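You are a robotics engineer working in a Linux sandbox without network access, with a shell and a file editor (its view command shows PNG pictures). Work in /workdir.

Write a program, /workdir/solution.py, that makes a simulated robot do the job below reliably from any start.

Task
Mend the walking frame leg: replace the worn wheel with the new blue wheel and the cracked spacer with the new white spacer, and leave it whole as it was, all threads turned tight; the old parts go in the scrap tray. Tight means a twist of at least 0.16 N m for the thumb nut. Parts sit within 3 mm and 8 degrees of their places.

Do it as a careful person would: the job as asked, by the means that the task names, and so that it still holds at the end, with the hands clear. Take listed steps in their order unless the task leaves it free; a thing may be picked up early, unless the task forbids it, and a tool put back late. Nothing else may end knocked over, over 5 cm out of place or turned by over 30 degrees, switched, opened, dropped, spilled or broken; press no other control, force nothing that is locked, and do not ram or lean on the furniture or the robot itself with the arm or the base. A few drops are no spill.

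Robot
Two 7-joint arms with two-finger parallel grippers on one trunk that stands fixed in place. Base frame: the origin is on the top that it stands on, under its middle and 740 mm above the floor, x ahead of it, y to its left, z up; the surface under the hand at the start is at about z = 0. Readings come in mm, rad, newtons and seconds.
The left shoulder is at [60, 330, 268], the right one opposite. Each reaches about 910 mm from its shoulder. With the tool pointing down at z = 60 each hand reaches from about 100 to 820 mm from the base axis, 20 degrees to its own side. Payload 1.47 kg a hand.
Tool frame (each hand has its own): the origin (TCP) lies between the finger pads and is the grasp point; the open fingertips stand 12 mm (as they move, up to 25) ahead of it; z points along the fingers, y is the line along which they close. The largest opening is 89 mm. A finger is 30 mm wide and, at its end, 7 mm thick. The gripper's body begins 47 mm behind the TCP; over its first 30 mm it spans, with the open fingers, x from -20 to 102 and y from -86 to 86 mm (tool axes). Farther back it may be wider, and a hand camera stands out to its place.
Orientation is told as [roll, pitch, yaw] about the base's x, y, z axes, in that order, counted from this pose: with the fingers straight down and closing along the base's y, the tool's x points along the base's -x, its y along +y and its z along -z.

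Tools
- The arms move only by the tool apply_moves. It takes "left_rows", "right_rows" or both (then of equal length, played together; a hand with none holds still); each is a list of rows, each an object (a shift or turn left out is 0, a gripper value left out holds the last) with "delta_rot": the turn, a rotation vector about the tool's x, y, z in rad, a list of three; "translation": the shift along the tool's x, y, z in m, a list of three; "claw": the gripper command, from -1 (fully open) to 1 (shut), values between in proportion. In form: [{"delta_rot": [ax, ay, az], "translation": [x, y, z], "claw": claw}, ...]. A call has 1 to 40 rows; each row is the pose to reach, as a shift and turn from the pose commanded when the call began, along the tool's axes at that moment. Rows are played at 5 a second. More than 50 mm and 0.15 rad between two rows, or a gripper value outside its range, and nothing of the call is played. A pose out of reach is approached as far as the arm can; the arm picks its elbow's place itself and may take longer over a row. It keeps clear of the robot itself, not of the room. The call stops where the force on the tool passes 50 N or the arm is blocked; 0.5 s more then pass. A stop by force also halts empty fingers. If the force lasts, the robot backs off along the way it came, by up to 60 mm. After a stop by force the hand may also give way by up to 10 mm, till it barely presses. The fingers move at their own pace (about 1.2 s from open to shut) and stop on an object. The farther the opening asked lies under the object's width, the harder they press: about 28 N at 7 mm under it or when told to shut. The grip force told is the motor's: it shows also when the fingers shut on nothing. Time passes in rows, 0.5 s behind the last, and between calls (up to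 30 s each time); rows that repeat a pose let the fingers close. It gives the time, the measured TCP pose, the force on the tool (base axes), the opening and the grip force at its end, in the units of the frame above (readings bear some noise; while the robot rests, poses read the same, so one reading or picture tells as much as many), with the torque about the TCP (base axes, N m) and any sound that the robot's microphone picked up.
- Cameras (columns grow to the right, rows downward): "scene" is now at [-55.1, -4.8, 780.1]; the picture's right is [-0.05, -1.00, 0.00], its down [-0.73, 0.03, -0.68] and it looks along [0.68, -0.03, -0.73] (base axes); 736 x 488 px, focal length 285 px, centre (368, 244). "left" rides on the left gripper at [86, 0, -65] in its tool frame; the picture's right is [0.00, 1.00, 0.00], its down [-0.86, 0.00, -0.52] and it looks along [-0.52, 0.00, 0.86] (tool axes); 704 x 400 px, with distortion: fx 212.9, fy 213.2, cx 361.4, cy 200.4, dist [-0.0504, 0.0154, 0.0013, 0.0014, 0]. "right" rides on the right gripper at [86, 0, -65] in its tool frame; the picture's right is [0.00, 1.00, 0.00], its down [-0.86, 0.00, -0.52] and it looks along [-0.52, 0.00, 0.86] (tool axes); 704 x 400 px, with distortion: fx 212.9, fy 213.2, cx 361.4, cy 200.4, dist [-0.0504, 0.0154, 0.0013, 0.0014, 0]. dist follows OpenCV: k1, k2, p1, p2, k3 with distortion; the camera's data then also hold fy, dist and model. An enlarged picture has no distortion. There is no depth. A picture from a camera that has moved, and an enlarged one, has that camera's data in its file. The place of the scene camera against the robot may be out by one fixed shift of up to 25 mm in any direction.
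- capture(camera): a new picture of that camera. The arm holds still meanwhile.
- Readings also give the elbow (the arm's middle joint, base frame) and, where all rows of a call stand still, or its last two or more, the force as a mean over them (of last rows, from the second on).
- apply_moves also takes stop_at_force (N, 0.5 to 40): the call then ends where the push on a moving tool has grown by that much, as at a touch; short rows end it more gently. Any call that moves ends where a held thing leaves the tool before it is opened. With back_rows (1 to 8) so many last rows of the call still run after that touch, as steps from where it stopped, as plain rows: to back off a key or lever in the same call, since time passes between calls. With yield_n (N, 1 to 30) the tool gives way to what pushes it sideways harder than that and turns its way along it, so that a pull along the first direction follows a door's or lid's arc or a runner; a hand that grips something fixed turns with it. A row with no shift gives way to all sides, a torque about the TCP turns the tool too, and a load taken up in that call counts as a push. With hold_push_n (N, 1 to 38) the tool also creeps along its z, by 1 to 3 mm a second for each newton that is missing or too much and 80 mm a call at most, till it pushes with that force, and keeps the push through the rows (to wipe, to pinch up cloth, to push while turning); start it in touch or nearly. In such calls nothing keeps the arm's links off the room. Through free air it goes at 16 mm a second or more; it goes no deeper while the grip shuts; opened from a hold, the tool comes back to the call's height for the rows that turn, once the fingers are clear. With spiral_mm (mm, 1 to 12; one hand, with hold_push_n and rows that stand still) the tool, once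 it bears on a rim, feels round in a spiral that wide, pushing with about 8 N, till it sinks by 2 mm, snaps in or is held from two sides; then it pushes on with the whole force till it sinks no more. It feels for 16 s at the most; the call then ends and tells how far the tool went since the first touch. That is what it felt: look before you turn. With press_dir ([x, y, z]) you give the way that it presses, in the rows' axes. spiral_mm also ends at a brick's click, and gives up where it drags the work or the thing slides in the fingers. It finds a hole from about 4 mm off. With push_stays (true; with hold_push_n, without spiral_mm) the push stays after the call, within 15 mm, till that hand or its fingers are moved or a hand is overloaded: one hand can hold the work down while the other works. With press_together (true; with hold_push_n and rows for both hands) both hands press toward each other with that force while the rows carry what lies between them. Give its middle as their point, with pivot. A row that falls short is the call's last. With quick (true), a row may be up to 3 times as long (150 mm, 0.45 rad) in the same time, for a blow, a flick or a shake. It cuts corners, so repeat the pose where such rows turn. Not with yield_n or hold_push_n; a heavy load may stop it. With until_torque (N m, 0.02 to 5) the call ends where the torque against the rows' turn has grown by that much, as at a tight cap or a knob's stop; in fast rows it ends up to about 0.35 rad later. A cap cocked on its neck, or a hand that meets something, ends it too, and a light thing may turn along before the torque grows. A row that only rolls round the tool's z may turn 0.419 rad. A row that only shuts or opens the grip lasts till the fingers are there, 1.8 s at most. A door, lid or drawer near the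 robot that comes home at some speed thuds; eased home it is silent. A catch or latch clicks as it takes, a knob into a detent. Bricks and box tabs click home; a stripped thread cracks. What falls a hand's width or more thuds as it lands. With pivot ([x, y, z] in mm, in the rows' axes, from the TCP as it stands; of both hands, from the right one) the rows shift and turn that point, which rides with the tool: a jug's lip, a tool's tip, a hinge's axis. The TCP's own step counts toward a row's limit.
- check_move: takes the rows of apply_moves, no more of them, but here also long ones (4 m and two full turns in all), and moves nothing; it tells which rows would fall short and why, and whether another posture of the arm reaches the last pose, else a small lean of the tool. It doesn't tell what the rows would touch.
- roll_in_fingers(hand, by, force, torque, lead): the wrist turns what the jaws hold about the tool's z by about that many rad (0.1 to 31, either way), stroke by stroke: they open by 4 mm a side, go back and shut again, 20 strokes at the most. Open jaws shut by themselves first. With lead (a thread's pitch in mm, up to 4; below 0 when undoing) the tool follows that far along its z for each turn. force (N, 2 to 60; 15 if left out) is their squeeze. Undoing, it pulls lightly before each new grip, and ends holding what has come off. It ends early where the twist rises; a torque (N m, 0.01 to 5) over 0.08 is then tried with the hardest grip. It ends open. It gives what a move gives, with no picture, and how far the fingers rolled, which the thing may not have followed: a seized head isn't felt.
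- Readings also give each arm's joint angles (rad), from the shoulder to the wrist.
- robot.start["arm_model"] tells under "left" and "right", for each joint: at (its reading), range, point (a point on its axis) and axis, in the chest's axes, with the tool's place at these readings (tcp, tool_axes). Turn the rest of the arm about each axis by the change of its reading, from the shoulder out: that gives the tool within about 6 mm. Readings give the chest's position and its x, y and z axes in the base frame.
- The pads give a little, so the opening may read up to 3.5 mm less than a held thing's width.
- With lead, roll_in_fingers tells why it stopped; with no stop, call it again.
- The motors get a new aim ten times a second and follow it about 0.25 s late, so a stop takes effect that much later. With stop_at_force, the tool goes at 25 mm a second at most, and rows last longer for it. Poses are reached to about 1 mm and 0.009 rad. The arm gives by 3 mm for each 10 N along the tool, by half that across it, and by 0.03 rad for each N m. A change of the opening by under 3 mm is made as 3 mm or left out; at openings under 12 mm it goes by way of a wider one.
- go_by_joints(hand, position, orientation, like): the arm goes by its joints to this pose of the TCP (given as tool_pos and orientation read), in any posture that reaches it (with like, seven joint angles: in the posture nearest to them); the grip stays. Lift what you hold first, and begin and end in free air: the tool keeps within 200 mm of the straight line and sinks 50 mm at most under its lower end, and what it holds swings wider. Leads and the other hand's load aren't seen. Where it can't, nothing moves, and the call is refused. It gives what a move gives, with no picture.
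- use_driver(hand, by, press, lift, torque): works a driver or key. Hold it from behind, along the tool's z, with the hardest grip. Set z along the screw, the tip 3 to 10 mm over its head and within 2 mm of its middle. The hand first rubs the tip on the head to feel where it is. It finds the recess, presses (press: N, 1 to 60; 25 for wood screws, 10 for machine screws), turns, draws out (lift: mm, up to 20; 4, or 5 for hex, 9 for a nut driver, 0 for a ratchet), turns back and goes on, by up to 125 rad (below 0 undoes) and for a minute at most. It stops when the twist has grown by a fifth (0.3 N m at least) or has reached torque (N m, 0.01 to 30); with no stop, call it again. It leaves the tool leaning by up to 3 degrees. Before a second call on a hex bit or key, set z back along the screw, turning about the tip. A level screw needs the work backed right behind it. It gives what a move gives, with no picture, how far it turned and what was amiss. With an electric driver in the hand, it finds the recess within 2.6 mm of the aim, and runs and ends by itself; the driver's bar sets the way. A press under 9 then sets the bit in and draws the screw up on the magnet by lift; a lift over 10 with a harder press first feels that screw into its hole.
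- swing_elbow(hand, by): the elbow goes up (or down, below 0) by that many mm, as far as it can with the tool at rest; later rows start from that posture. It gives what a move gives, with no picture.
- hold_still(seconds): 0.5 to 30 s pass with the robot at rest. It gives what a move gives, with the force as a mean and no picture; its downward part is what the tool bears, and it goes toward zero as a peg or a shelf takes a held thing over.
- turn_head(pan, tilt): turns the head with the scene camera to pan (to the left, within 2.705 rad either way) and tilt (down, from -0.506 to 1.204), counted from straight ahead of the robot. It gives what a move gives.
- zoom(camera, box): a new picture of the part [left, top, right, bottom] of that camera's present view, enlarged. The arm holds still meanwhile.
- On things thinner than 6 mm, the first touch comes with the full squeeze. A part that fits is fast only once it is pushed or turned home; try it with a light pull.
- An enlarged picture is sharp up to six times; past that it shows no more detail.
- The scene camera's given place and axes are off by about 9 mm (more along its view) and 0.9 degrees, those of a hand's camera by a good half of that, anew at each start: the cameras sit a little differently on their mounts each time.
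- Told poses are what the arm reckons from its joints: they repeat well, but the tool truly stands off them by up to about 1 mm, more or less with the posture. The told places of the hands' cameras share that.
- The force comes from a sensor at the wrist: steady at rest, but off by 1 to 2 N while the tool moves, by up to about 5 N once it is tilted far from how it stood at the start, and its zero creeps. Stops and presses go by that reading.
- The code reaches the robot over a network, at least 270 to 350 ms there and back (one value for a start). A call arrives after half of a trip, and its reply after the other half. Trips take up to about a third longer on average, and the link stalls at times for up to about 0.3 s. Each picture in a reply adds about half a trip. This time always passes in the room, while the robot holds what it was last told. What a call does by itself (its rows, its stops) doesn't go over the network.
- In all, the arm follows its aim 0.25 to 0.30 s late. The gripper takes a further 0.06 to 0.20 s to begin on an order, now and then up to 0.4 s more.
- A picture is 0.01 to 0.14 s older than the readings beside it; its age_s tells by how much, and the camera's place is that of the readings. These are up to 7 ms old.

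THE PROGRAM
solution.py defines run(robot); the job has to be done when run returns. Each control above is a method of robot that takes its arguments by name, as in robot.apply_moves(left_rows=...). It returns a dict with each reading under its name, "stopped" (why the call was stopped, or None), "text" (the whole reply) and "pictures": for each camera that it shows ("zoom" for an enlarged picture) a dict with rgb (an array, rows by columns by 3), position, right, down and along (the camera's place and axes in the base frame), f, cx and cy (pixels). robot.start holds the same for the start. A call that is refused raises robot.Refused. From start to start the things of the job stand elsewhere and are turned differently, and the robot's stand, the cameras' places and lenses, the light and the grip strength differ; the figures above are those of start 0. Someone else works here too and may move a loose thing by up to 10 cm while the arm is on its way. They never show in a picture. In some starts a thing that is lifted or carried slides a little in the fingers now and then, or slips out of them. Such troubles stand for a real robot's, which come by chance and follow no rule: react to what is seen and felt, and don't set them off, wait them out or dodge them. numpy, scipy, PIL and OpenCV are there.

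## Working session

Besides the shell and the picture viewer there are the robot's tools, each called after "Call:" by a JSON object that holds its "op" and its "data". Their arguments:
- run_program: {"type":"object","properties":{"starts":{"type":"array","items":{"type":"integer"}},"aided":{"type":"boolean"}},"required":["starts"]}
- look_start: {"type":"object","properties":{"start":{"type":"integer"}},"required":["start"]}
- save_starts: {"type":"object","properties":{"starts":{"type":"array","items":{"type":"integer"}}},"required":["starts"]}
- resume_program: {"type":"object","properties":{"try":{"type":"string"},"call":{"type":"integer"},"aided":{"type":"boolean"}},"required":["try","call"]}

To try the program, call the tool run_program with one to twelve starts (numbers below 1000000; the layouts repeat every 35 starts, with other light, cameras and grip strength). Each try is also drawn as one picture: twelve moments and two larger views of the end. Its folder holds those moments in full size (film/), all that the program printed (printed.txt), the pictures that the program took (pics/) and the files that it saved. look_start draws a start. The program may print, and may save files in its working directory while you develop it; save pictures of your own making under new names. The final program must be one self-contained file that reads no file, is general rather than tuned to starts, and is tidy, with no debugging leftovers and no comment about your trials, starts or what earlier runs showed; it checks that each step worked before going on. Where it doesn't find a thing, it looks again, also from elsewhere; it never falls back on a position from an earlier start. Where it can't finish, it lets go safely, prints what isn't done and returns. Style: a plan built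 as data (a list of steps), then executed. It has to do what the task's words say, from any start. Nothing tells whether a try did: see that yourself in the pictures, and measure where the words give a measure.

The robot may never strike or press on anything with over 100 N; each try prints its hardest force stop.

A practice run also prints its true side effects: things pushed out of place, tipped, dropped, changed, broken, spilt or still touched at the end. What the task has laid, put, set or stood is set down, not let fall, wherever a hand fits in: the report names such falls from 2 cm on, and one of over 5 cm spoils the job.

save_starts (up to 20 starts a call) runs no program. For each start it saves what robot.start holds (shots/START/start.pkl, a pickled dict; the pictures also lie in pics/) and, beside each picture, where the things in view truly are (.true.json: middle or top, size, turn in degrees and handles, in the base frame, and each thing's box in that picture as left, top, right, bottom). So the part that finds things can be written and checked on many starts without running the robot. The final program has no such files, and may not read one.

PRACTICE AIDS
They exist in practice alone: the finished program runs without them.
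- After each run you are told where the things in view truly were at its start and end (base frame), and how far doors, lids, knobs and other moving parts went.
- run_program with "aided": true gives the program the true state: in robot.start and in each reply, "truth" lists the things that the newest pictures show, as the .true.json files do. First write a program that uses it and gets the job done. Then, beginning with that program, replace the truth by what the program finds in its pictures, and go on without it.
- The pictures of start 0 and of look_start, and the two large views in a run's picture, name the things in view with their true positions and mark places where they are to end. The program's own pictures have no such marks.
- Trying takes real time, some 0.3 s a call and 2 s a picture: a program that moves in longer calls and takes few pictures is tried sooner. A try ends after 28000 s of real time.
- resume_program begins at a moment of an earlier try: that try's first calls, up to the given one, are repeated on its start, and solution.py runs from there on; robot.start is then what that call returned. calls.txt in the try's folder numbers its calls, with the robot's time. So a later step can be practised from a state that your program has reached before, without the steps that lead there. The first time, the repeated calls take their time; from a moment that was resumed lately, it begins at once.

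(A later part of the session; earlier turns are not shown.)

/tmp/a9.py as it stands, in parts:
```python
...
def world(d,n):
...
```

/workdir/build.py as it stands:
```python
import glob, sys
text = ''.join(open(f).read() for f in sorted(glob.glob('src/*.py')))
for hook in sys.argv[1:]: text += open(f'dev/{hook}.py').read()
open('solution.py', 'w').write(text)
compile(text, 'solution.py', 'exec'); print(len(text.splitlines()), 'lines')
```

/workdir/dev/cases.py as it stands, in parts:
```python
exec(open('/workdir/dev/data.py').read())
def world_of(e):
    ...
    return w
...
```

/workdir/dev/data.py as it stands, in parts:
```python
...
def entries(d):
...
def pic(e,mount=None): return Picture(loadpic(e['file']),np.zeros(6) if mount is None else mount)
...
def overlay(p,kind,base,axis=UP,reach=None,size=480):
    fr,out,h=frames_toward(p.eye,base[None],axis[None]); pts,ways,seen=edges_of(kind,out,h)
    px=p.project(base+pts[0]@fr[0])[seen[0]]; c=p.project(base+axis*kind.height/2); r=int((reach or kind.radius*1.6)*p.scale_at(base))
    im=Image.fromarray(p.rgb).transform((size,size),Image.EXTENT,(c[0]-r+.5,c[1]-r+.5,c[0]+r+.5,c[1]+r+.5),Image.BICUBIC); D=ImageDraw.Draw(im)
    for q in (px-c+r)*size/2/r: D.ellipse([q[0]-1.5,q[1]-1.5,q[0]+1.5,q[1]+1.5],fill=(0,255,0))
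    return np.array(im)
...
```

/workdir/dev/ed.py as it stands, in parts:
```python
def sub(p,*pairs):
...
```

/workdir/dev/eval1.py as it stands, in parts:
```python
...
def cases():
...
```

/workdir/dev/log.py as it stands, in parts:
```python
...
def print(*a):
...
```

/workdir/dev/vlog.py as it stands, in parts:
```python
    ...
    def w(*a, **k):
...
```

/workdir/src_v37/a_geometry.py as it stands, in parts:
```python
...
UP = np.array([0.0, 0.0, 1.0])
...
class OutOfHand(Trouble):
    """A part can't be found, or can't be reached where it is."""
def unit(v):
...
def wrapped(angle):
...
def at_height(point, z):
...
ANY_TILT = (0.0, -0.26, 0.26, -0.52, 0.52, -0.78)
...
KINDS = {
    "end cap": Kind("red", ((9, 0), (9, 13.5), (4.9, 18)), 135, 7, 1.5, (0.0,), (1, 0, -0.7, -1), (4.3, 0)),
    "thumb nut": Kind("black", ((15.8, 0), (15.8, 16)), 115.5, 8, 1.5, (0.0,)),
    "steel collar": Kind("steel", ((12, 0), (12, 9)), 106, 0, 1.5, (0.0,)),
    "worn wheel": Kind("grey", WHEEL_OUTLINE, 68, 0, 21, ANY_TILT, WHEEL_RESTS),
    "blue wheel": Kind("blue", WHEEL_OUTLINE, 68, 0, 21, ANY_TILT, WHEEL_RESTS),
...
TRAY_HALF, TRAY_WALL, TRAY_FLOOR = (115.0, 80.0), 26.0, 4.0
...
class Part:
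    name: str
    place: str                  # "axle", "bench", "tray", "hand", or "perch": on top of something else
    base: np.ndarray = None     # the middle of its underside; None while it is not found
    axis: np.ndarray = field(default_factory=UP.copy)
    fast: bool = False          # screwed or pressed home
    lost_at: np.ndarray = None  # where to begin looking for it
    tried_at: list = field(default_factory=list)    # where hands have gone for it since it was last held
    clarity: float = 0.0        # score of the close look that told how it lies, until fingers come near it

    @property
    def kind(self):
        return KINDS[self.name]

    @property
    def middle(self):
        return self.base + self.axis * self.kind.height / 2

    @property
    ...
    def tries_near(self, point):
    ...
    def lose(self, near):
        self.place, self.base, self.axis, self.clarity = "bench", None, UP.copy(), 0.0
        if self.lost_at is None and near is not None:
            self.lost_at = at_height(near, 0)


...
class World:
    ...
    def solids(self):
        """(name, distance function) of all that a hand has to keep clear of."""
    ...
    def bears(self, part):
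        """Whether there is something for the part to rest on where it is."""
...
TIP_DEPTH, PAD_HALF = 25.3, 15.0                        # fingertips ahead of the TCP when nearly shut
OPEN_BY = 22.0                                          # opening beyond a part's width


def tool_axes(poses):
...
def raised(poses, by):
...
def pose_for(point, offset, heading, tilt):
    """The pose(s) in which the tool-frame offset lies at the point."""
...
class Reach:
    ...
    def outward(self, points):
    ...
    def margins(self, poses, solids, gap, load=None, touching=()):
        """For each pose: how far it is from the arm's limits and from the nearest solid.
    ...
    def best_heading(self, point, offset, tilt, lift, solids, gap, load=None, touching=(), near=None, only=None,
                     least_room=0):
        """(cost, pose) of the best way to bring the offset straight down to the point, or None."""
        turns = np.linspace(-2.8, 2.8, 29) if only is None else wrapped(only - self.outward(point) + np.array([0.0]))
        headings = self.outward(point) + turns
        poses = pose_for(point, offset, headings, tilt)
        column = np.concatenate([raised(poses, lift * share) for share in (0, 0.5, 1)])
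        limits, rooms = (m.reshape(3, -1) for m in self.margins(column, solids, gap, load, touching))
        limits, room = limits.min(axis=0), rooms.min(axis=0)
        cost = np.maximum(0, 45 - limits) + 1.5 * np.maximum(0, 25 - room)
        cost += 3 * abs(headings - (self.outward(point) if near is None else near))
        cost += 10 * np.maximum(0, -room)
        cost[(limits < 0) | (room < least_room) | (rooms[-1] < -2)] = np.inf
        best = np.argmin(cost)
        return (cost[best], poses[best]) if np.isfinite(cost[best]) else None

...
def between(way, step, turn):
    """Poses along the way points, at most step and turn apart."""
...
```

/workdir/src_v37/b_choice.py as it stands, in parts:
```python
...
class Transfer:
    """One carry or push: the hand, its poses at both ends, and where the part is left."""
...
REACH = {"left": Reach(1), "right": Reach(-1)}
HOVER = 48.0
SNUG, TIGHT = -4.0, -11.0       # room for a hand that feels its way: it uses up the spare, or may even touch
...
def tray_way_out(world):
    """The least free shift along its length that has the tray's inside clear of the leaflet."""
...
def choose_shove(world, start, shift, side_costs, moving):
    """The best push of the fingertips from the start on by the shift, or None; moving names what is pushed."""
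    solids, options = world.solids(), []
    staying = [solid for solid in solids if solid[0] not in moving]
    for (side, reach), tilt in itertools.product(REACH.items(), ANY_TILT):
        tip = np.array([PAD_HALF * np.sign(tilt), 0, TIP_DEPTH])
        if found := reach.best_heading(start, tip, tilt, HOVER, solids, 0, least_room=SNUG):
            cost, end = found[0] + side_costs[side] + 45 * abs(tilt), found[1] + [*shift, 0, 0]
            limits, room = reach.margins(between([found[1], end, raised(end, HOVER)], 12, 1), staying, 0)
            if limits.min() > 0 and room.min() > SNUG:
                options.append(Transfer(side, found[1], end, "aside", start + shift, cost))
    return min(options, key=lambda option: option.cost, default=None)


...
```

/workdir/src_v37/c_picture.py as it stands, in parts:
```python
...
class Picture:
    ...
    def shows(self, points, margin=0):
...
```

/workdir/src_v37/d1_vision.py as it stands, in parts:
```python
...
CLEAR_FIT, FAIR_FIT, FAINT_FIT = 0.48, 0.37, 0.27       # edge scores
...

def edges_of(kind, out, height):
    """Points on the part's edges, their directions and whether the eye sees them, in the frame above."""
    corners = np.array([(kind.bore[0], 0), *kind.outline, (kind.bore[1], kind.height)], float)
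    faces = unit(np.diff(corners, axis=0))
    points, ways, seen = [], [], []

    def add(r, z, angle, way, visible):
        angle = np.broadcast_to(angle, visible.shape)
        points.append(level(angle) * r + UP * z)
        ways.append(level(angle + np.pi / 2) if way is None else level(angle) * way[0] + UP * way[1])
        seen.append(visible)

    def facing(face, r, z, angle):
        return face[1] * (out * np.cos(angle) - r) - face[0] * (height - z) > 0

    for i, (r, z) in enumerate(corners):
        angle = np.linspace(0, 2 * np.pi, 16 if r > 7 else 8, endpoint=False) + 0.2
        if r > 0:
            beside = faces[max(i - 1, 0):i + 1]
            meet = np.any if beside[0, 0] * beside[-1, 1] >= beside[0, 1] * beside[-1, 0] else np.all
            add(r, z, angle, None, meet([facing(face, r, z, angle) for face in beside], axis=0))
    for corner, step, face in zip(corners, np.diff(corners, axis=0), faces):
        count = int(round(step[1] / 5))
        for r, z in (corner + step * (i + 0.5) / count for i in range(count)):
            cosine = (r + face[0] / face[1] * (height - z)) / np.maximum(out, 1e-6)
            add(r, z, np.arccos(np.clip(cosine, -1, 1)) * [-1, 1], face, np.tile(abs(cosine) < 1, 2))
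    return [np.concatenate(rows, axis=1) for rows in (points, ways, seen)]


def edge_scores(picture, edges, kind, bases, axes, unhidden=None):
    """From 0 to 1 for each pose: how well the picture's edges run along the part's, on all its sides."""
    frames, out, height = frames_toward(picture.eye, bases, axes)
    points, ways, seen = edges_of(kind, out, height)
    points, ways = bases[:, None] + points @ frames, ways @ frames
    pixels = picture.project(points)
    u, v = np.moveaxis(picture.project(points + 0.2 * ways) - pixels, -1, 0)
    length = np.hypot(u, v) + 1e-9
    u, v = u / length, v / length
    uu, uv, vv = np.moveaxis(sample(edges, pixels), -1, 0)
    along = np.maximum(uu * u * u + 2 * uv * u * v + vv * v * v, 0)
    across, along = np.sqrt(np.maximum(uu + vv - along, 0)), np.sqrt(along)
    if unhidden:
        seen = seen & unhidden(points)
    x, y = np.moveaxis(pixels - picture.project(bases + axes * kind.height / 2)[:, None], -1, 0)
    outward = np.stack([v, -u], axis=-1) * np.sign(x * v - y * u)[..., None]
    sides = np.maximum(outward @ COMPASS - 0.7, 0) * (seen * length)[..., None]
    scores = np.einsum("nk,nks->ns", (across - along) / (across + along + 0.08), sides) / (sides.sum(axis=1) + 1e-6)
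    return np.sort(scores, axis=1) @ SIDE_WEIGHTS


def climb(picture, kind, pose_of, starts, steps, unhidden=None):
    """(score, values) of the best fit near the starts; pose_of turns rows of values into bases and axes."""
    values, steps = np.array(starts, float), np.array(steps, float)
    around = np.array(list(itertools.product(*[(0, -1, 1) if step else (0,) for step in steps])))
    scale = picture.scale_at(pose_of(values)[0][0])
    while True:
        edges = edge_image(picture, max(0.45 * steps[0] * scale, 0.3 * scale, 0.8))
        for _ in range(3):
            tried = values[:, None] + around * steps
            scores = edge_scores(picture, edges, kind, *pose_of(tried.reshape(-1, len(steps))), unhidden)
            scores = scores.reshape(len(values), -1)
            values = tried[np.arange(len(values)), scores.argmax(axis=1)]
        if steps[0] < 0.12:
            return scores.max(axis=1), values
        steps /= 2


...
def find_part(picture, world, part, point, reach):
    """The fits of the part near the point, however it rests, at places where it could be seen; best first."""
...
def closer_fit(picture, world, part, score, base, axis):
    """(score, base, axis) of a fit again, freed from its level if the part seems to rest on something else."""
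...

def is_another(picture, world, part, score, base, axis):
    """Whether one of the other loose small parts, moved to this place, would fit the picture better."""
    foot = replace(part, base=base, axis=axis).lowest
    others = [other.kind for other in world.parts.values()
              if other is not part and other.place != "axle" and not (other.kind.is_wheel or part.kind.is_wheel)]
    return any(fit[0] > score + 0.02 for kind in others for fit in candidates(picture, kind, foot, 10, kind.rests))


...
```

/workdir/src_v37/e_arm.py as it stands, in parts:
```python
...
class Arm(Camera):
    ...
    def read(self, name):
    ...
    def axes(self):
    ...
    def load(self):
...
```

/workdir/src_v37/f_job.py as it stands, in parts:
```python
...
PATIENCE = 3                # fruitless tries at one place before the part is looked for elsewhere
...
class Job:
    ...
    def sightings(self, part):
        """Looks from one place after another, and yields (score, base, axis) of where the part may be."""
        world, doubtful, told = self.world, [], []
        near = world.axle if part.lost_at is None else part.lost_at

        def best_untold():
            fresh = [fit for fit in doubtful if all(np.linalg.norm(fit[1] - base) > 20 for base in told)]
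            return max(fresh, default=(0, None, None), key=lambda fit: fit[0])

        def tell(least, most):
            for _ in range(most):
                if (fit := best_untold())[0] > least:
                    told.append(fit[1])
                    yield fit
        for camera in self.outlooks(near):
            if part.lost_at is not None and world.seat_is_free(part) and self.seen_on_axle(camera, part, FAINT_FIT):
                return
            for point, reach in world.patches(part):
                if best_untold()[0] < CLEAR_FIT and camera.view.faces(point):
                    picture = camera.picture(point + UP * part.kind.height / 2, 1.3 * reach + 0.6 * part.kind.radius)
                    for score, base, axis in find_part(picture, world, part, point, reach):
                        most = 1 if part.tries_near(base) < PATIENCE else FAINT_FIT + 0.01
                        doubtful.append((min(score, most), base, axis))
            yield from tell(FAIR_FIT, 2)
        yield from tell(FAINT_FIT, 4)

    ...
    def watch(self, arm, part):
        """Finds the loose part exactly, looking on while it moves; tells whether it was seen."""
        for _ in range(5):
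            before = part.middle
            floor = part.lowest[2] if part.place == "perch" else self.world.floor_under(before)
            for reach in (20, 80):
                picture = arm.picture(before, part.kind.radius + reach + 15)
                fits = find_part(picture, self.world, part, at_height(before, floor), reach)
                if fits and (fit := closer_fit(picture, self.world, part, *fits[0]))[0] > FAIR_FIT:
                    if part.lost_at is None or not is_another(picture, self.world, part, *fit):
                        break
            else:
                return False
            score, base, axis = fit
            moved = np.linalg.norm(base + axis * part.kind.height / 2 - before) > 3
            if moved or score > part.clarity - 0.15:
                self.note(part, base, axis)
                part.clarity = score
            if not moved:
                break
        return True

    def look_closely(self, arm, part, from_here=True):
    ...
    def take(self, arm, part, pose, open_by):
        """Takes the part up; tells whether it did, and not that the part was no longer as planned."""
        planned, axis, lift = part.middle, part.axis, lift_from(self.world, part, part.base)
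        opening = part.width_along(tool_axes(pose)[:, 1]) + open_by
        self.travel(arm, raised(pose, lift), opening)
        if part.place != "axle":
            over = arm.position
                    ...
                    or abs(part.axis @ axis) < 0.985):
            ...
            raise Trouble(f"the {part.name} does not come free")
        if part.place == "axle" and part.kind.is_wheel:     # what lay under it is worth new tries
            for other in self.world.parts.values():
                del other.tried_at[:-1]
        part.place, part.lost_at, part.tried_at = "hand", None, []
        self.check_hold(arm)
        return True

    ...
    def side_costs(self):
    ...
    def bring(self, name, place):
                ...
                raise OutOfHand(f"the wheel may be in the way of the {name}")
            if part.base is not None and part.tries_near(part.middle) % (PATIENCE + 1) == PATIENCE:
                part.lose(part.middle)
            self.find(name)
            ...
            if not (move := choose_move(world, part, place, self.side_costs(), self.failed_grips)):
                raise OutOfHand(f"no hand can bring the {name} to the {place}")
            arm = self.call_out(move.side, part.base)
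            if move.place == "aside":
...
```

View /workdir/m.png

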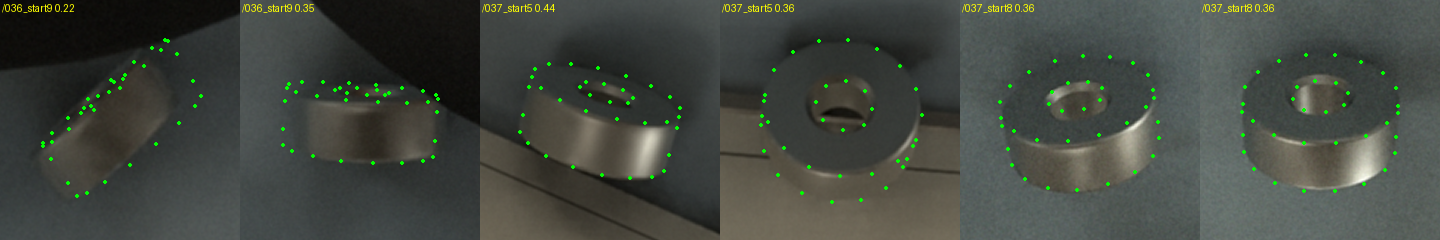

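```bash
cd /workdir && cat > /tmp/e1.py <<'E'
import sys; sys.path.insert(0,'/workdir/dev')
from ed import sub
sub('/workdir/src/d1_vision.py',
('''def edges_of(kind, out, height):
    """Points on the part's edges, their directions and whether the eye sees them, in the frame above."""
''','''def edges_of(kind, out, height, mirrors):
    """Points on the part's edges, their directions and whether the eye sees them, in the frame above.

    Where its flat ends are mirrors that show the bench, they have no outline against the bench.
    """
'''),
('''            add(r, z, angle, None, meet([facing(face, r, z, angle) for face in beside], axis=0))
''','''            shown = [facing(face, r, z, angle) & ~(mirrors & (face[1] == 0) & (r == kind.radius)) for face in beside]
            add(r, z, angle, None, meet(shown, axis=0))
'''),
('''    points, ways, seen = edges_of(kind, out, height)
''','''    points, ways, seen = edges_of(kind, out, height, (abs(axes[:, 2:]) < 0.3) & (kind.colour == "steel"))
'''))
sub('/workdir/dev/data.py',('edges_of(kind,out,h)','edges_of(kind,out,h,np.zeros((1,1),bool))'))
E
python3 /tmp/e1.py; cat > /tmp/lc2.py <<'E'
exec(open('/workdir/dev/cases.py').read())
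import collections
new=edges_of
old=lambda k,o,h,m: new(k,o,h,m&False)
k=KINDS['steel collar']; R=collections.defaultdict(list)
for d in ['036_start9','037_start5','037_start8','037_start11','036_start2','037_start29','037_start19']:
    seen=set(); L=entries('/workdir/runs/'+d); n=0
    for e in L:
        t=e['truth'].get('steel collar')
        if not(t and e.get('part')=='steel collar' and t['centre'][2]>0 and t['centre'][2]<30 and e['cam']!='scene'): continue
        p=pic(e,e['mount']); c=np.array(t['centre'])
        if not p.shows(c,15): continue
        close='watch' in e['why']
        key=(close,tuple(np.round(c/5)),tuple(np.round(e['position']/20)))
        if key in seen: continue
        seen.add(key); w=world_of(e); part=w.parts['steel collar']; part.lost_at=c
        row=[]
        for f in (old,new):
            edges_of=f
            fits=find_part(p,w,part,at_height(c,0),40 if close else 135)
            dist=[np.linalg.norm((b+a*4.5-c)[:2]) for s,b,a in fits]
            tr=[(round(float(s),2),round(abs(float(a[2]))),round(float(x),1)) for (s,b,a),x in zip(fits,dist) if x<8][:1]; ph=[round(float(s),2) for (s,b,a),x in zip(fits,dist) if x>20][:1]
            row.append((tr,ph))
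        print(d,'close' if close else 'wide ',t['tilt'],row); n+=1
        if n>=7: break
E
timeout 500 python3 /tmp/lc2.py
```

```text
036_start9 close 0 [([(0.54, 1, 0.2)], []), ([(0.54, 1, 0.2)], [])]
036_start9 wide  90 [([(0.34, 0, 2.1)], [0.2]), ([(0.31, 1, 1.4)], [0.21])]
036_start9 wide  90 [([(0.24, 0, 1.9)], [0.14]), ([(0.25, 0, 1.9)], [0.15])]
036_start9 close 90 [([], []), ([], [])]
036_start9 wide  90 [([], [0.15]), ([], [0.2])]
036_start9 close 90 [([], []), ([], [])]
036_start9 close 90 [([], []), ([], [])]
037_start5 wide  90 [([(0.33, 0, 3.9)], [0.33]), ([(0.29, 0, 2.1)], [0.33])]
037_start5 close 90 [([(0.44, 0, 1.1)], []), ([(0.49, 0, 1.1)], [])]
037_start5 close 90 [([(0.35, 0, 0.8)], []), ([(0.38, 0, 3.0)], [])]
037_start5 close 0 [([(0.63, 1, 1.2)], []), ([(0.63, 1, 1.2)], [])]
037_start5 close 0 [([(0.55, 1, 0.5)], []), ([(0.55, 1, 0.5)], [])]
037_start5 close 0 [([(0.58, 1, 0.3)], []), ([(0.58, 1, 0.3)], [])]
037_start8 wide  90 [([(0.32, 0, 2.5)], [0.16]), ([(0.33, 0, 4.8)], [0.13])]
037_start8 close 90 [([(0.36, 0, 1.7)], []), ([(0.37, 0, 1.7)], [0.13])]
037_start8 close 90 [([(0.36, 0, 0.2)], []), ([(0.37, 0, 0.6)], [])]
037_start8 close 0 [([(0.62, 1, 0.4)], []), ([(0.62, 1, 0.4)], [])]
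037_start8 close 0 [([(0.56, 1, 1.0)], [0.34]), ([(0.56, 1, 1.0)], [0.35])]
037_start8 close 0 [([(0.51, 1, 0.9)], []), ([(0.51, 1, 0.9)], [])]
037_start11 wide  90 [([(0.36, 0, 0.9)], [0.22]), ([(0.27, 1, 5.9)], [0.24])]
037_start11 close 90 [([(0.18, 0, 5.2)], []), ([(0.19, 0, 0.1)], [])]
037_start11 close 90 [([(0.31, 0, 4.6)], []), ([(0.3, 0, 2.7)], [])]
037_start11 close 90 [([(0.15, 0, 5.4)], [0.19]), ([(0.15, 0, 5.4)], [0.2])]
037_start11 close 90 [([], [0.17]), ([], [0.15])]
037_start11 close 90 [([(0.33, 0, 7.9)], [0.21]), ([(0.34, 0, 5.2)], [0.21])]
037_start11 close 90 [([(0.32, 0, 1.3)], []), ([(0.37, 0, 1.3)], [])]
036_start2 close 0 [([(0.6, 1, 0.6)], []), ([(0.6, 1, 0.6)], [])]
036_start2 close 0 [([(0.54, 1, 2.7)], []), ([(0.54, 1, 2.7)], [])]
036_start2 wide  0 [([(0.49, 1, 4.6)], [0.2]), ([(0.49, 1, 4.6)], [0.25])]
036_start2 close 0 [([(0.08, 0, 7.3)], [0.09]), ([], [0.09])]
036_start2 close 0 [([], [0.11]), ([], [0.11])]
036_start2 close 0 [([(0.52, 1, 1.8)], [0.16]), ([(0.52, 1, 1.8)], [0.16])]
036_start2 close 0 [([(0.46, 1, 3.3)], [0.17]), ([(0.46, 1, 3.3)], [0.27])]
037_start29 wide  180 [([(0.51, 1, 0.5)], []), ([(0.51, 1, 0.5)], [0.14])]
037_start29 close 180 [([(0.59, 1, 1.0)], []), ([(0.59, 1, 1.0)], [])]
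037_start19 close 0 [([(0.61, 1, 0.8)], []), ([(0.61, 1, 0.8)], [])]
037_start19 wide  180 [([(0.49, 1, 2.2)], [0.34]), ([(0.49, 1, 2.2)], [0.34])]
037_start19 close 180 [([(0.64, 1, 0.7)], [0.19]), ([(0.64, 1, 0.7)], [0.19])]
```

```bash
cd /workdir && cp src_v37/d1_vision.py src/d1_vision.py && sed -i 's/edges_of(kind,out,h,np.zeros((1,1),bool))/edges_of(kind,out,h)/' dev/data.py && cat > /tmp/lc3.py <<'E'
exec(open('/workdir/dev/cases.py').read())
import collections,inspect,re
src=open('/workdir/src/d1_vision.py').read()
fn=src[src.index('def edge_scores'):src.index('def climb')]
exec(fn.replace('0.08','SOFT'))
k=KINDS['steel collar']; R=collections.defaultdict(list); SO=(0.08,0.04,0.02)
for d in ['036_start9','037_start5','037_start8','037_start11','036_start2']:
    seen=set(); L=entries('/workdir/runs/'+d); n=0; m=0
    for e in L:
        t=e['truth'].get('steel collar')
        if not(e.get('part')=='steel collar' and e['cam']!='scene'): continue
        p=pic(e,e['mount']); close='watch' in e['why']; w=world_of(e); part=w.parts['steel collar']
        if part.place=='perch' and close and m<8:
            key=('p',tuple(np.round(e['position']/20)))
            if key in seen: continue
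            seen.add(key); part.lost_at=part.base; row=[]; m+=1
            for SOFT in SO:
                f=find_part(p,w,part,at_height(part.middle,87),25); row.append(round(float(f[0][0]),2) if f else 0)
            print(d,'perch phantom',row); continue
        if not(t and 0<t['centre'][2]<30 and 60<t['tilt']<120) or n>=7: continue
        c=np.array(t['centre'])
        if not p.shows(c,15): continue
        key=(close,tuple(np.round(c/5)),tuple(np.round(e['position']/20)))
        if key in seen: continue
        seen.add(key); part.lost_at=c
        row=[]
        for SOFT in SO:
            fits=find_part(p,w,part,at_height(c,0),40 if close else 135)
            dist=[np.linalg.norm((b+a*4.5-c)[:2]) for s,b,a in fits]
            tr=[(round(float(s),2),round(abs(float(a[2]))),round(float(x),1)) for (s,b,a),x in zip(fits,dist) if x<8][:1]; ph=[round(float(s),2) for (s,b,a),x in zip(fits,dist) if x>20][:1]
            row.append((*tr,*ph))
        print(d,'close' if close else 'wide ',row); n+=1
E
timeout 500 python3 /tmp/lc3.py
```

```text
036_start9 wide  [((0.34, 0, 2.1), 0.2), ((0.39, 0, 2.1), 0.27), ((0.43, 1, 1.4), 0.33)]
036_start9 wide  [((0.24, 0, 1.9), 0.14), ((0.28, 0, 1.9), 0.08), ((0.36, 0, 7.9), 0.22)]
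036_start9 perch phantom [0.22, 0.25, 0.26]
036_start9 close [(), (), ()]
036_start9 wide  [(0.15,), (0.19,), (0.22,)]
036_start9 perch phantom [0.36, 0.42, 0.46]
036_start9 perch phantom [0.25, 0.28, 0.39]
036_start9 perch phantom [0.28, 0.3, 0.34]
036_start9 perch phantom [0.26, 0.29, 0.32]
036_start9 perch phantom [0.26, 0.33, 0.38]
036_start9 close [((0.39, 0, 2.1), 0.12), ((0.46, 0, 2.1), 0.16), ((0.51, 0, 2.1), 0.21)]
036_start9 close [((0.35, 0, 3.0), 0.17), ((0.42, 0, 3.0), 0.19), ((0.46, 0, 3.2), 0.21)]
036_start9 close [((0.24, 0, 2.1), 0.17), ((0.31, 0, 2.1), 0.22), ((0.36, 0, 2.0), 0.27)]
036_start9 perch phantom [0.27, 0.36, 0.44]
036_start9 perch phantom [0.22, 0.24, 0.27]
037_start5 wide  [((0.33, 0, 3.9), 0.33), ((0.37, 0, 3.9), 0.37), ((0.39, 0, 3.9), 0.4)]
037_start5 close [((0.44, 0, 1.1),), ((0.5, 0, 1.2),), ((0.54, 0, 1.2), 0.19)]
037_start5 close [((0.35, 0, 0.8),), ((0.42, 0, 0.9),), ((0.47, 0, 1.0),)]
037_start8 wide  [((0.32, 0, 2.5), 0.16), ((0.38, 0, 2.5), 0.19), ((0.42, 0, 2.5), 0.2)]
037_start8 close [((0.36, 0, 1.7),), ((0.42, 0, 1.8), 0.13), ((0.45, 0, 1.8), 0.16)]
037_start8 close [((0.36, 0, 0.2),), ((0.4, 0, 0.3),), ((0.44, 0, 0.3),)]
037_start11 wide  [((0.36, 0, 0.9), 0.22), ((0.4, 0, 0.9), 0.22), ((0.42, 0, 0.9), 0.27)]
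037_start11 perch phantom [0.33, 0.39, 0.41]
037_start11 perch phantom [0.36, 0.41, 0.43]
037_start11 perch phantom [0.36, 0.41, 0.41]
037_start11 perch phantom [0.33, 0.37, 0.41]
037_start11 perch phantom [0.32, 0.41, 0.35]
037_start11 perch phantom [0.33, 0.33, 0.36]
037_start11 perch phantom [0.4, 0.45, 0.5]
037_start11 perch phantom [0.31, 0.37, 0.41]
037_start11 close [((0.33, 0, 7.9), 0.21), ((0.38, 0, 7.8), 0.28), ((0.41, 0, 7.8), 0.34)]
037_start11 close [((0.32, 0, 1.3),), ((0.37, 0, 3.2),), ((0.41, 0, 3.2),)]
037_start11 wide  [((0.29, 0, 5.0), 0.13), ((0.35, 0, 5.0), 0.15), ((0.39, 0, 5.1), 0.19)]
037_start11 wide  [((0.42, 1, 0.5), 0.21), ((0.49, 1, 0.5), 0.22), ((0.53, 1, 0.5), 0.26)]
037_start11 close [(0.11,), (0.14,), (0.17,)]
036_start2 perch phantom [0.2, 0.23, 0.25]
036_start2 perch phantom [0.42, 0.48, 0.52]
036_start2 perch phantom [0.11, 0.12, 0.09]
036_start2 perch phantom [0, 0, 0]
036_start2 perch phantom [0.21, 0.24, 0.26]
036_start2 perch phantom [0.3, 0.32, 0.33]
036_start2 perch phantom [0.25, 0.28, 0.29]
036_start2 perch phantom [0.28, 0.32, 0.38]
```

```bash
cd /workdir && cat > /tmp/e2.py <<'E'
import sys; sys.path.insert(0,'/workdir/dev')
from ed import sub
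sub('/workdir/src/d1_vision.py',
('''def is_another(picture''','''def credited(part, score, base, axis):
    """A fit, scored by what it is worth: lying steel mirrors the bench and is faint, and spokes can pass for it."""
    if part.kind.colour == "steel":
        score *= 0.85 if base[2] > 30 else 1.25 if abs(axis[2]) < 0.3 else 1
    return score, base, axis


def is_another(picture'''))
sub('/workdir/src/a_geometry.py',
('''    clarity: float = 0.0        # score of the close look that told how it lies, until fingers come near it
''','''    clarity: float = 0.0        # score of the close look that told how it lies, until fingers come near it
    doubted: bool = False       # it is to be looked for anew before a hand goes for it again
'''),
('''        self.place, self.base, self.axis, self.clarity = "bench", None, UP.copy(), 0.0
''','''        self.place, self.base, self.axis, self.clarity, self.doubted = "bench", None, UP.copy(), 0.0, False
'''),
('''OPEN_BY = 22.0                                          # opening beyond a part's width
''','''OPEN_BY = 22.0                                          # opening beyond a part's width
TURNS = np.linspace(-2.8, 2.8, 29)                      # of the hand, from straight outward
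'''),
('''        turns = np.linspace(-2.8, 2.8, 29) if only is None else wrapped(only - self.outward(point) + np.array([0.0]))
        headings = self.outward(point) + turns
''','''        turns = TURNS if only is None else wrapped(np.atleast_1d(only) - self.outward(point))
        headings = self.outward(point) + turns
'''))
sub('/workdir/src/b_choice.py',
('''    for (side, reach), tilt in itertools.product(REACH.items(), ANY_TILT):
        tip = np.array([PAD_HALF * np.sign(tilt), 0, TIP_DEPTH])
        if found := reach.best_heading(start, tip, tilt, HOVER, solids, 0, least_room=SNUG):
            cost, end = found[0] + side_costs[side] + 45 * abs(tilt), found[1] + [*shift, 0, 0]
            limits, room = reach.margins(between([found[1], end, raised(end, HOVER)], 12, 1), staying, 0)
            if limits.min() > 0 and room.min() > SNUG:
                options.append(Transfer(side, found[1], end, "aside", start + shift, cost))
''','''    push = np.append(shift, [0, 0])
    steps = between([np.zeros(5), push, raised(push, HOVER)], 15, 1)
    for (side, reach), tilt in itertools.product(REACH.items(), ANY_TILT):
        tip, headings = np.array([PAD_HALF * np.sign(tilt), 0, TIP_DEPTH]), reach.outward(start) + TURNS
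        if not reach.best_heading(start, tip, tilt, HOVER, solids, 0, least_room=SNUG):
            continue
        paths = (steps[:, None] + pose_for(start, tip, headings, tilt)).reshape(-1, 5)
        limits, room = (m.reshape(len(steps), -1).min(axis=0) for m in reach.margins(paths, staying, 0))
        for heading, spare in zip(headings[limits > 0], room[limits > 0]):
            if spare > SNUG and (found := reach.best_heading(start, tip, tilt, HOVER, solids, 0, only=heading,
                                                             least_room=SNUG)):
                cost = found[0] + side_costs[side] + 45 * abs(tilt) + 3 * max(0, 15 - spare)
                options.append(Transfer(side, found[1], found[1] + push, "aside", start + shift, cost))
'''))
sub('/workdir/src/f_job.py',
('''                    for score, base, axis in find_part(picture, world, part, point, reach):
                        most''','''                    for fit in find_part(picture, world, part, point, reach):
                        score, base, axis = credited(part, *fit)
                        most'''),
('''        """Finds the loose part exactly, looking on while it moves; tells whether it was seen."""
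        for _ in range(5):
''','''        """Finds the loose part exactly, looking on while it moves; tells whether it was seen at rest."""
        for _ in range(6):
'''),
('''            for reach in (20, 80):
''','''            for reach in (20,) if part.place == "perch" else (20, 80):
'''),
('''                if fits and (fit := closer_fit(picture, self.world, part, *fits[0]))[0] > FAIR_FIT:
''','''                if fits and credited(part, *(fit := closer_fit(picture, self.world, part, *fits[0])))[0] > FAIR_FIT:
'''),
('''            if not moved:
                break
        return True
''','''            if not moved:
                return True
        return False
'''),
('''        if part.place == "axle" and part.kind.is_wheel:     # what lay under it is worth new tries
            for other in self.world.parts.values():
                del other.tried_at[:-1]
        part.place, part.lost_at, part.tried_at = "hand", None, []
''','''        uncovers = part.place == "axle" and part.kind.is_wheel
        part.place, part.lost_at, part.tried_at = "hand", None, []
        for other in self.world.parts.values():
            if uncovers:        # what lay under the wheel is worth new tries
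                del other.tried_at[:-1]
            if other.place == "perch" and not self.world.bears(other):
                other.lose(other.middle)
'''),
('''            if part.base is not None and part.tries_near(part.middle) % (PATIENCE + 1) == PATIENCE:
''','''            if part.base is not None and (part.doubted or part.tries_near(part.middle) % (PATIENCE + 1) == PATIENCE):
'''),
('''                raise OutOfHand(f"no hand can bring the {name} to the {place}")
''','''                part.doubted = part.place != "axle"
                raise OutOfHand(f"no hand can bring the {name} to the {place}")
'''))
E
python3 /tmp/e2.py && cat > /tmp/t9.py <<'E'
exec(open('/workdir/dev/cases.py').read())
import time
for d in ['037_start9','037_start79','037_start44','036_start44','036_start79']:
    L=[e for e in entries('/workdir/runs/'+d) if 'look_at_tray' in e['why']]
    e=L[2] if len(L)>2 and d in('037_start9','037_start79') else L[1]
    w=world_of(e); shift=tray_way_out(w); out=unit(shift); middle=w.tray[0]; by=np.linalg.norm(shift)
    start = middle + out * (TRAY_HALF[0] - 32) + UP * (TRAY_FLOOR + 7)
    t=time.time(); m=choose_shove(w,start,out*(by+16),{'left':0,'right':40},['tray']); print(d,m and (m.side,m.take,round(m.cost)),round(time.time()-t,1))
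    pose=m.take if m else np.array([754,-61,40.4,2.29,.52]); path=between([pose,pose+[*out*(by+16),0,0]],12,1)
    print('    ',{n:REACH['left'].margins(path,[(n,s)],0)[1].min().round(1) for n,s in w.solids() if REACH['left'].margins(path,[(n,s)],0)[1].min()<15})
    # way back
    if 'start44' in d:
        e=L[-2]; w=world_of(e); middle=w.tray[0]; by=25-(middle-np.array([759,-143,0]))@out
        start = middle + out * (TRAY_HALF[0] + 32) + UP * (TRAY_FLOOR + 7)
        m=choose_shove(w,start,out*(by-16),{'left':0,'right':40},['tray','worn wheel','cracked spacer']); print('   back',round(by),m and (m.side,m.take,round(m.cost)))
E
python3 /tmp/t9.py
```

```text
037_start9 ('left', array([753.94, -60.89,  40.41,  -1.11,  -0.52]), 82) 0.1
     {'tray': np.float64(-9.4)}
037_start79 ('left', array([756.  , -61.29,  40.41,  -1.11,  -0.52]), 84) 0.1
     {'tray': np.float64(-9.3)}
037_start44 ('left', array([757.25, -65.76,  40.41,  -1.12,  -0.52]), 87) 0.1
     {'tray': np.float64(-9.3)}
   back -120 ('left', array([758.85, 146.67,  39.31,  -0.26,  -0.26]), 51)
036_start44 ('left', array([754.56, -64.75,  40.41,  -1.12,  -0.52]), 85) 0.1
     {'tray': np.float64(-9.2)}
   back -128 ('left', array([749.21, 156.09,  39.31,  -0.05,  -0.26]), 46)
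036_start79 ('left', array([755.5 , -60.34,  40.41,  -1.11,  -0.52]), 83) 0.1
     {'tray': np.float64(-9.3)}
```

```bash
cd /workdir && python3 build.py && awk 'length>120' solution.py | wc -l && cp solution.py dev/candidate_v38.py && rm -rf src_v38 && cp -r src src_v38; ls shots | head -50 | tr '\n' ' '; ls runs | grep "start6$\|start15$\|start111\|start50\|start76\|start85\|start41"; ls shots/6/pics shots/15/pics 2>/dev/null; cat dev/tent.py | head -60
```

```text
2041 lines
0
0 1 10 11 12 13 14 15 16 17 18 19 2 20 21 22 23 24 25 26 27 29 3 30 31 32 33 34 35 36 37 38 39 4 40 41 42 43 44 45 5 50 6 63 7 76 79 8 85 9 004_start6
005_start6
022_start6
029_start15
029_start6
030_start15
033_start111
034_start15
034_start6
shots/15/pics:
000_left.json
000_left.png
000_left.true.json
000_right.json
000_right.png
000_right.true.json
000_scene.json
000_scene.png
000_scene.true.json

shots/6/pics:
000_left.json
000_left.png
000_left.true.json
000_right.json
000_right.png
000_right.true.json
000_scene.json
000_scene.png
000_scene.true.json


# ======== dev hook: lift the fallen leaflet by its ridge
def _glide(arm, position, axes, step=10, **opt):
    turn = Rotation.from_matrix(arm.axes.T @ axes).as_rotvec(); shift = position - arm.position
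    n = int(max(np.linalg.norm(shift) / step, np.linalg.norm(turn) / 0.1, 1)) + 1
    return arm.play([{**arm.shift_row(shift * (i + 1) / n), 'delta_rot': (turn * (i + 1) / n).tolist()} for i in range(n)], **opt)
def _leaf(job):
    r = job.robot.capture(camera='scene')
    t = {t['name']: t for t in r.get('truth', [])}.get('leaflet'); _say('LEAF', t and (t['centre'], t['yaw'], t['tilt'])); return t
def _tent(job):
    t = {t['name']: t for t in job.robot.start['truth']}['leaflet']
    for arm in job.arms.values():
        arm.rise(PARKING[2] + 20, step=ROW_STEP); arm.unfold(arm.parking)
    job.robot.turn_head(pan=0.0, tilt=0.95); _leaf(job)
    yaw, tilt = np.radians(t['yaw']), np.radians(t['tilt']); pitch = 0.232 if t['tilt'] > 95 else 0
    w = level(yaw) * np.sign(level(yaw)[0]) * np.cos(pitch) + UP * np.sin(pitch)
    side = -level(yaw - np.pi / 2); top = unit(UP - w * w[2])
    s = np.cos(tilt) / top[2]; c = np.sqrt(1 - s * s)
    h, u = side * c + top * s, top * c - side * s
    ridge = np.array(t['centre']) + 96.5 * u - 132.5 * h; d = -0.5 * u + 0.866 * h
    arm = job.arms['left' if d[1] < 0 else 'right']
    z = unit(d - u); axes = np.stack([w, np.cross(z, w), z], axis=1); grip = ridge + 34 * z
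    _say('ridge', ridge, 'z', z)
    arm.unfold(arm.high_over(grip)); arm.open_to(89)
    _glide(arm, grip - 110 * z, axes, 15, stop_at_force=4); job.robot.capture(camera=arm.side)
    _glide(arm, grip, axes, 5, stop_at_force=3); job.robot.capture(camera=arm.side); _say(arm.read('joint angles'))
    arm.do('hold_still', seconds=1)
    arm.open_to(0); arm.do('hold_still', seconds=1); _leaf(job); job.robot.capture(camera=arm.side)
    home = arm.position
    for up in (10, 40, 170):
        _glide(arm, home + UP * up, axes, 5); arm.do('hold_still', seconds=1); _say('moment', arm.read('moment')); _leaf(job)
    arm.do('hold_still', seconds=10); _leaf(job); job.robot.capture(camera=arm.side)
    _glide(arm, home, axes, 5, stop_at_force=6); arm.open_to(89); _glide(arm, grip - 110 * z, axes, 10); _leaf(job)
PLAN[:] = [('tent', _tent, ())]
TRIES = 1
```

```bash
cd /workdir && ls runs/034_start6 runs/034_start15 runs/034_start6/film | head -40; python3 - <<'E'
from PIL import Image
import glob
ims=[Image.open(f'/workdir/shots/{s}/pics/000_scene.png').convert('RGB') for s in (6,15)]
W=Image.new('RGB',(1472,488)); [W.paste(i,(736*k,0)) for k,i in enumerate(ims)]; W.save('/workdir/m.png')
E
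for s in 6 15; do python3 -c "
import json
for t in json.load(open('/workdir/shots/$s/pics/000_scene.true.json')): print(t)" 2>/dev/null | cut -c1-200; done; grep LEAF runs/034_start*/log.txt | cut -c1-120
```

```text
runs/034_start15:
calls.txt
film
film.png
log.pkl
log.txt
pics
printed.txt
solution.py

runs/034_start6:
calls.txt
film
film.png
log.pkl
log.txt
pics
printed.txt
solution.py

runs/034_start6/film:
00_0s.png
01_8s.png
02_15s.png
03_20s.png
04_26s.png
05_33s.png
06_39s.png
07_49s.png
08_60s.png
09_60s.png
10_69s.png
11_69s.png
time_s
things
time_s
things
runs/034_start15/log.txt:    LEAF None
runs/034_start15/log.txt:    LEAF ([496.0, -191.0, 101.0], -166.0, 88)
runs/034_start15/log.txt:    LEAF ([497.0, -192.0, 103.0], -166.0, 89)
runs/034_start15/log.txt:    LEAF ([499.0, -194.0, 114.0], -165.0, 94)
runs/034_start15/log.txt:    LEAF ([499.0, -193.0, 101.0], -163.0, 88)
runs/034_start15/log.txt:    LEAF ([499.0, -193.0, 101.0], -163.0, 88)
runs/034_start15/log.txt:    LEAF ([501.0, -193.0, 101.0], -163.0, 88)
runs/034_start6/log.txt:    LEAF None
runs/034_start6/log.txt:    LEAF ([415.0, 13.0, 123.0], 22.0, 99)
runs/034_start6/log.txt:    LEAF ([415.0, 14.0, 122.0], 22.0, 101)
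runs/034_start6/log.txt:    LEAF ([414.0, 15.0, 120.0], 23.0, 105)
runs/034_start6/log.txt:    LEAF ([411.0, 7.0, 123.0], 25.0, 99)
runs/034_start6/log.txt:    LEAF ([411.0, 7.0, 123.0], 25.0, 99)
runs/034_start6/log.txt:    LEAF ([425.0, -11.0, 121.0], 22.0, 98)
```

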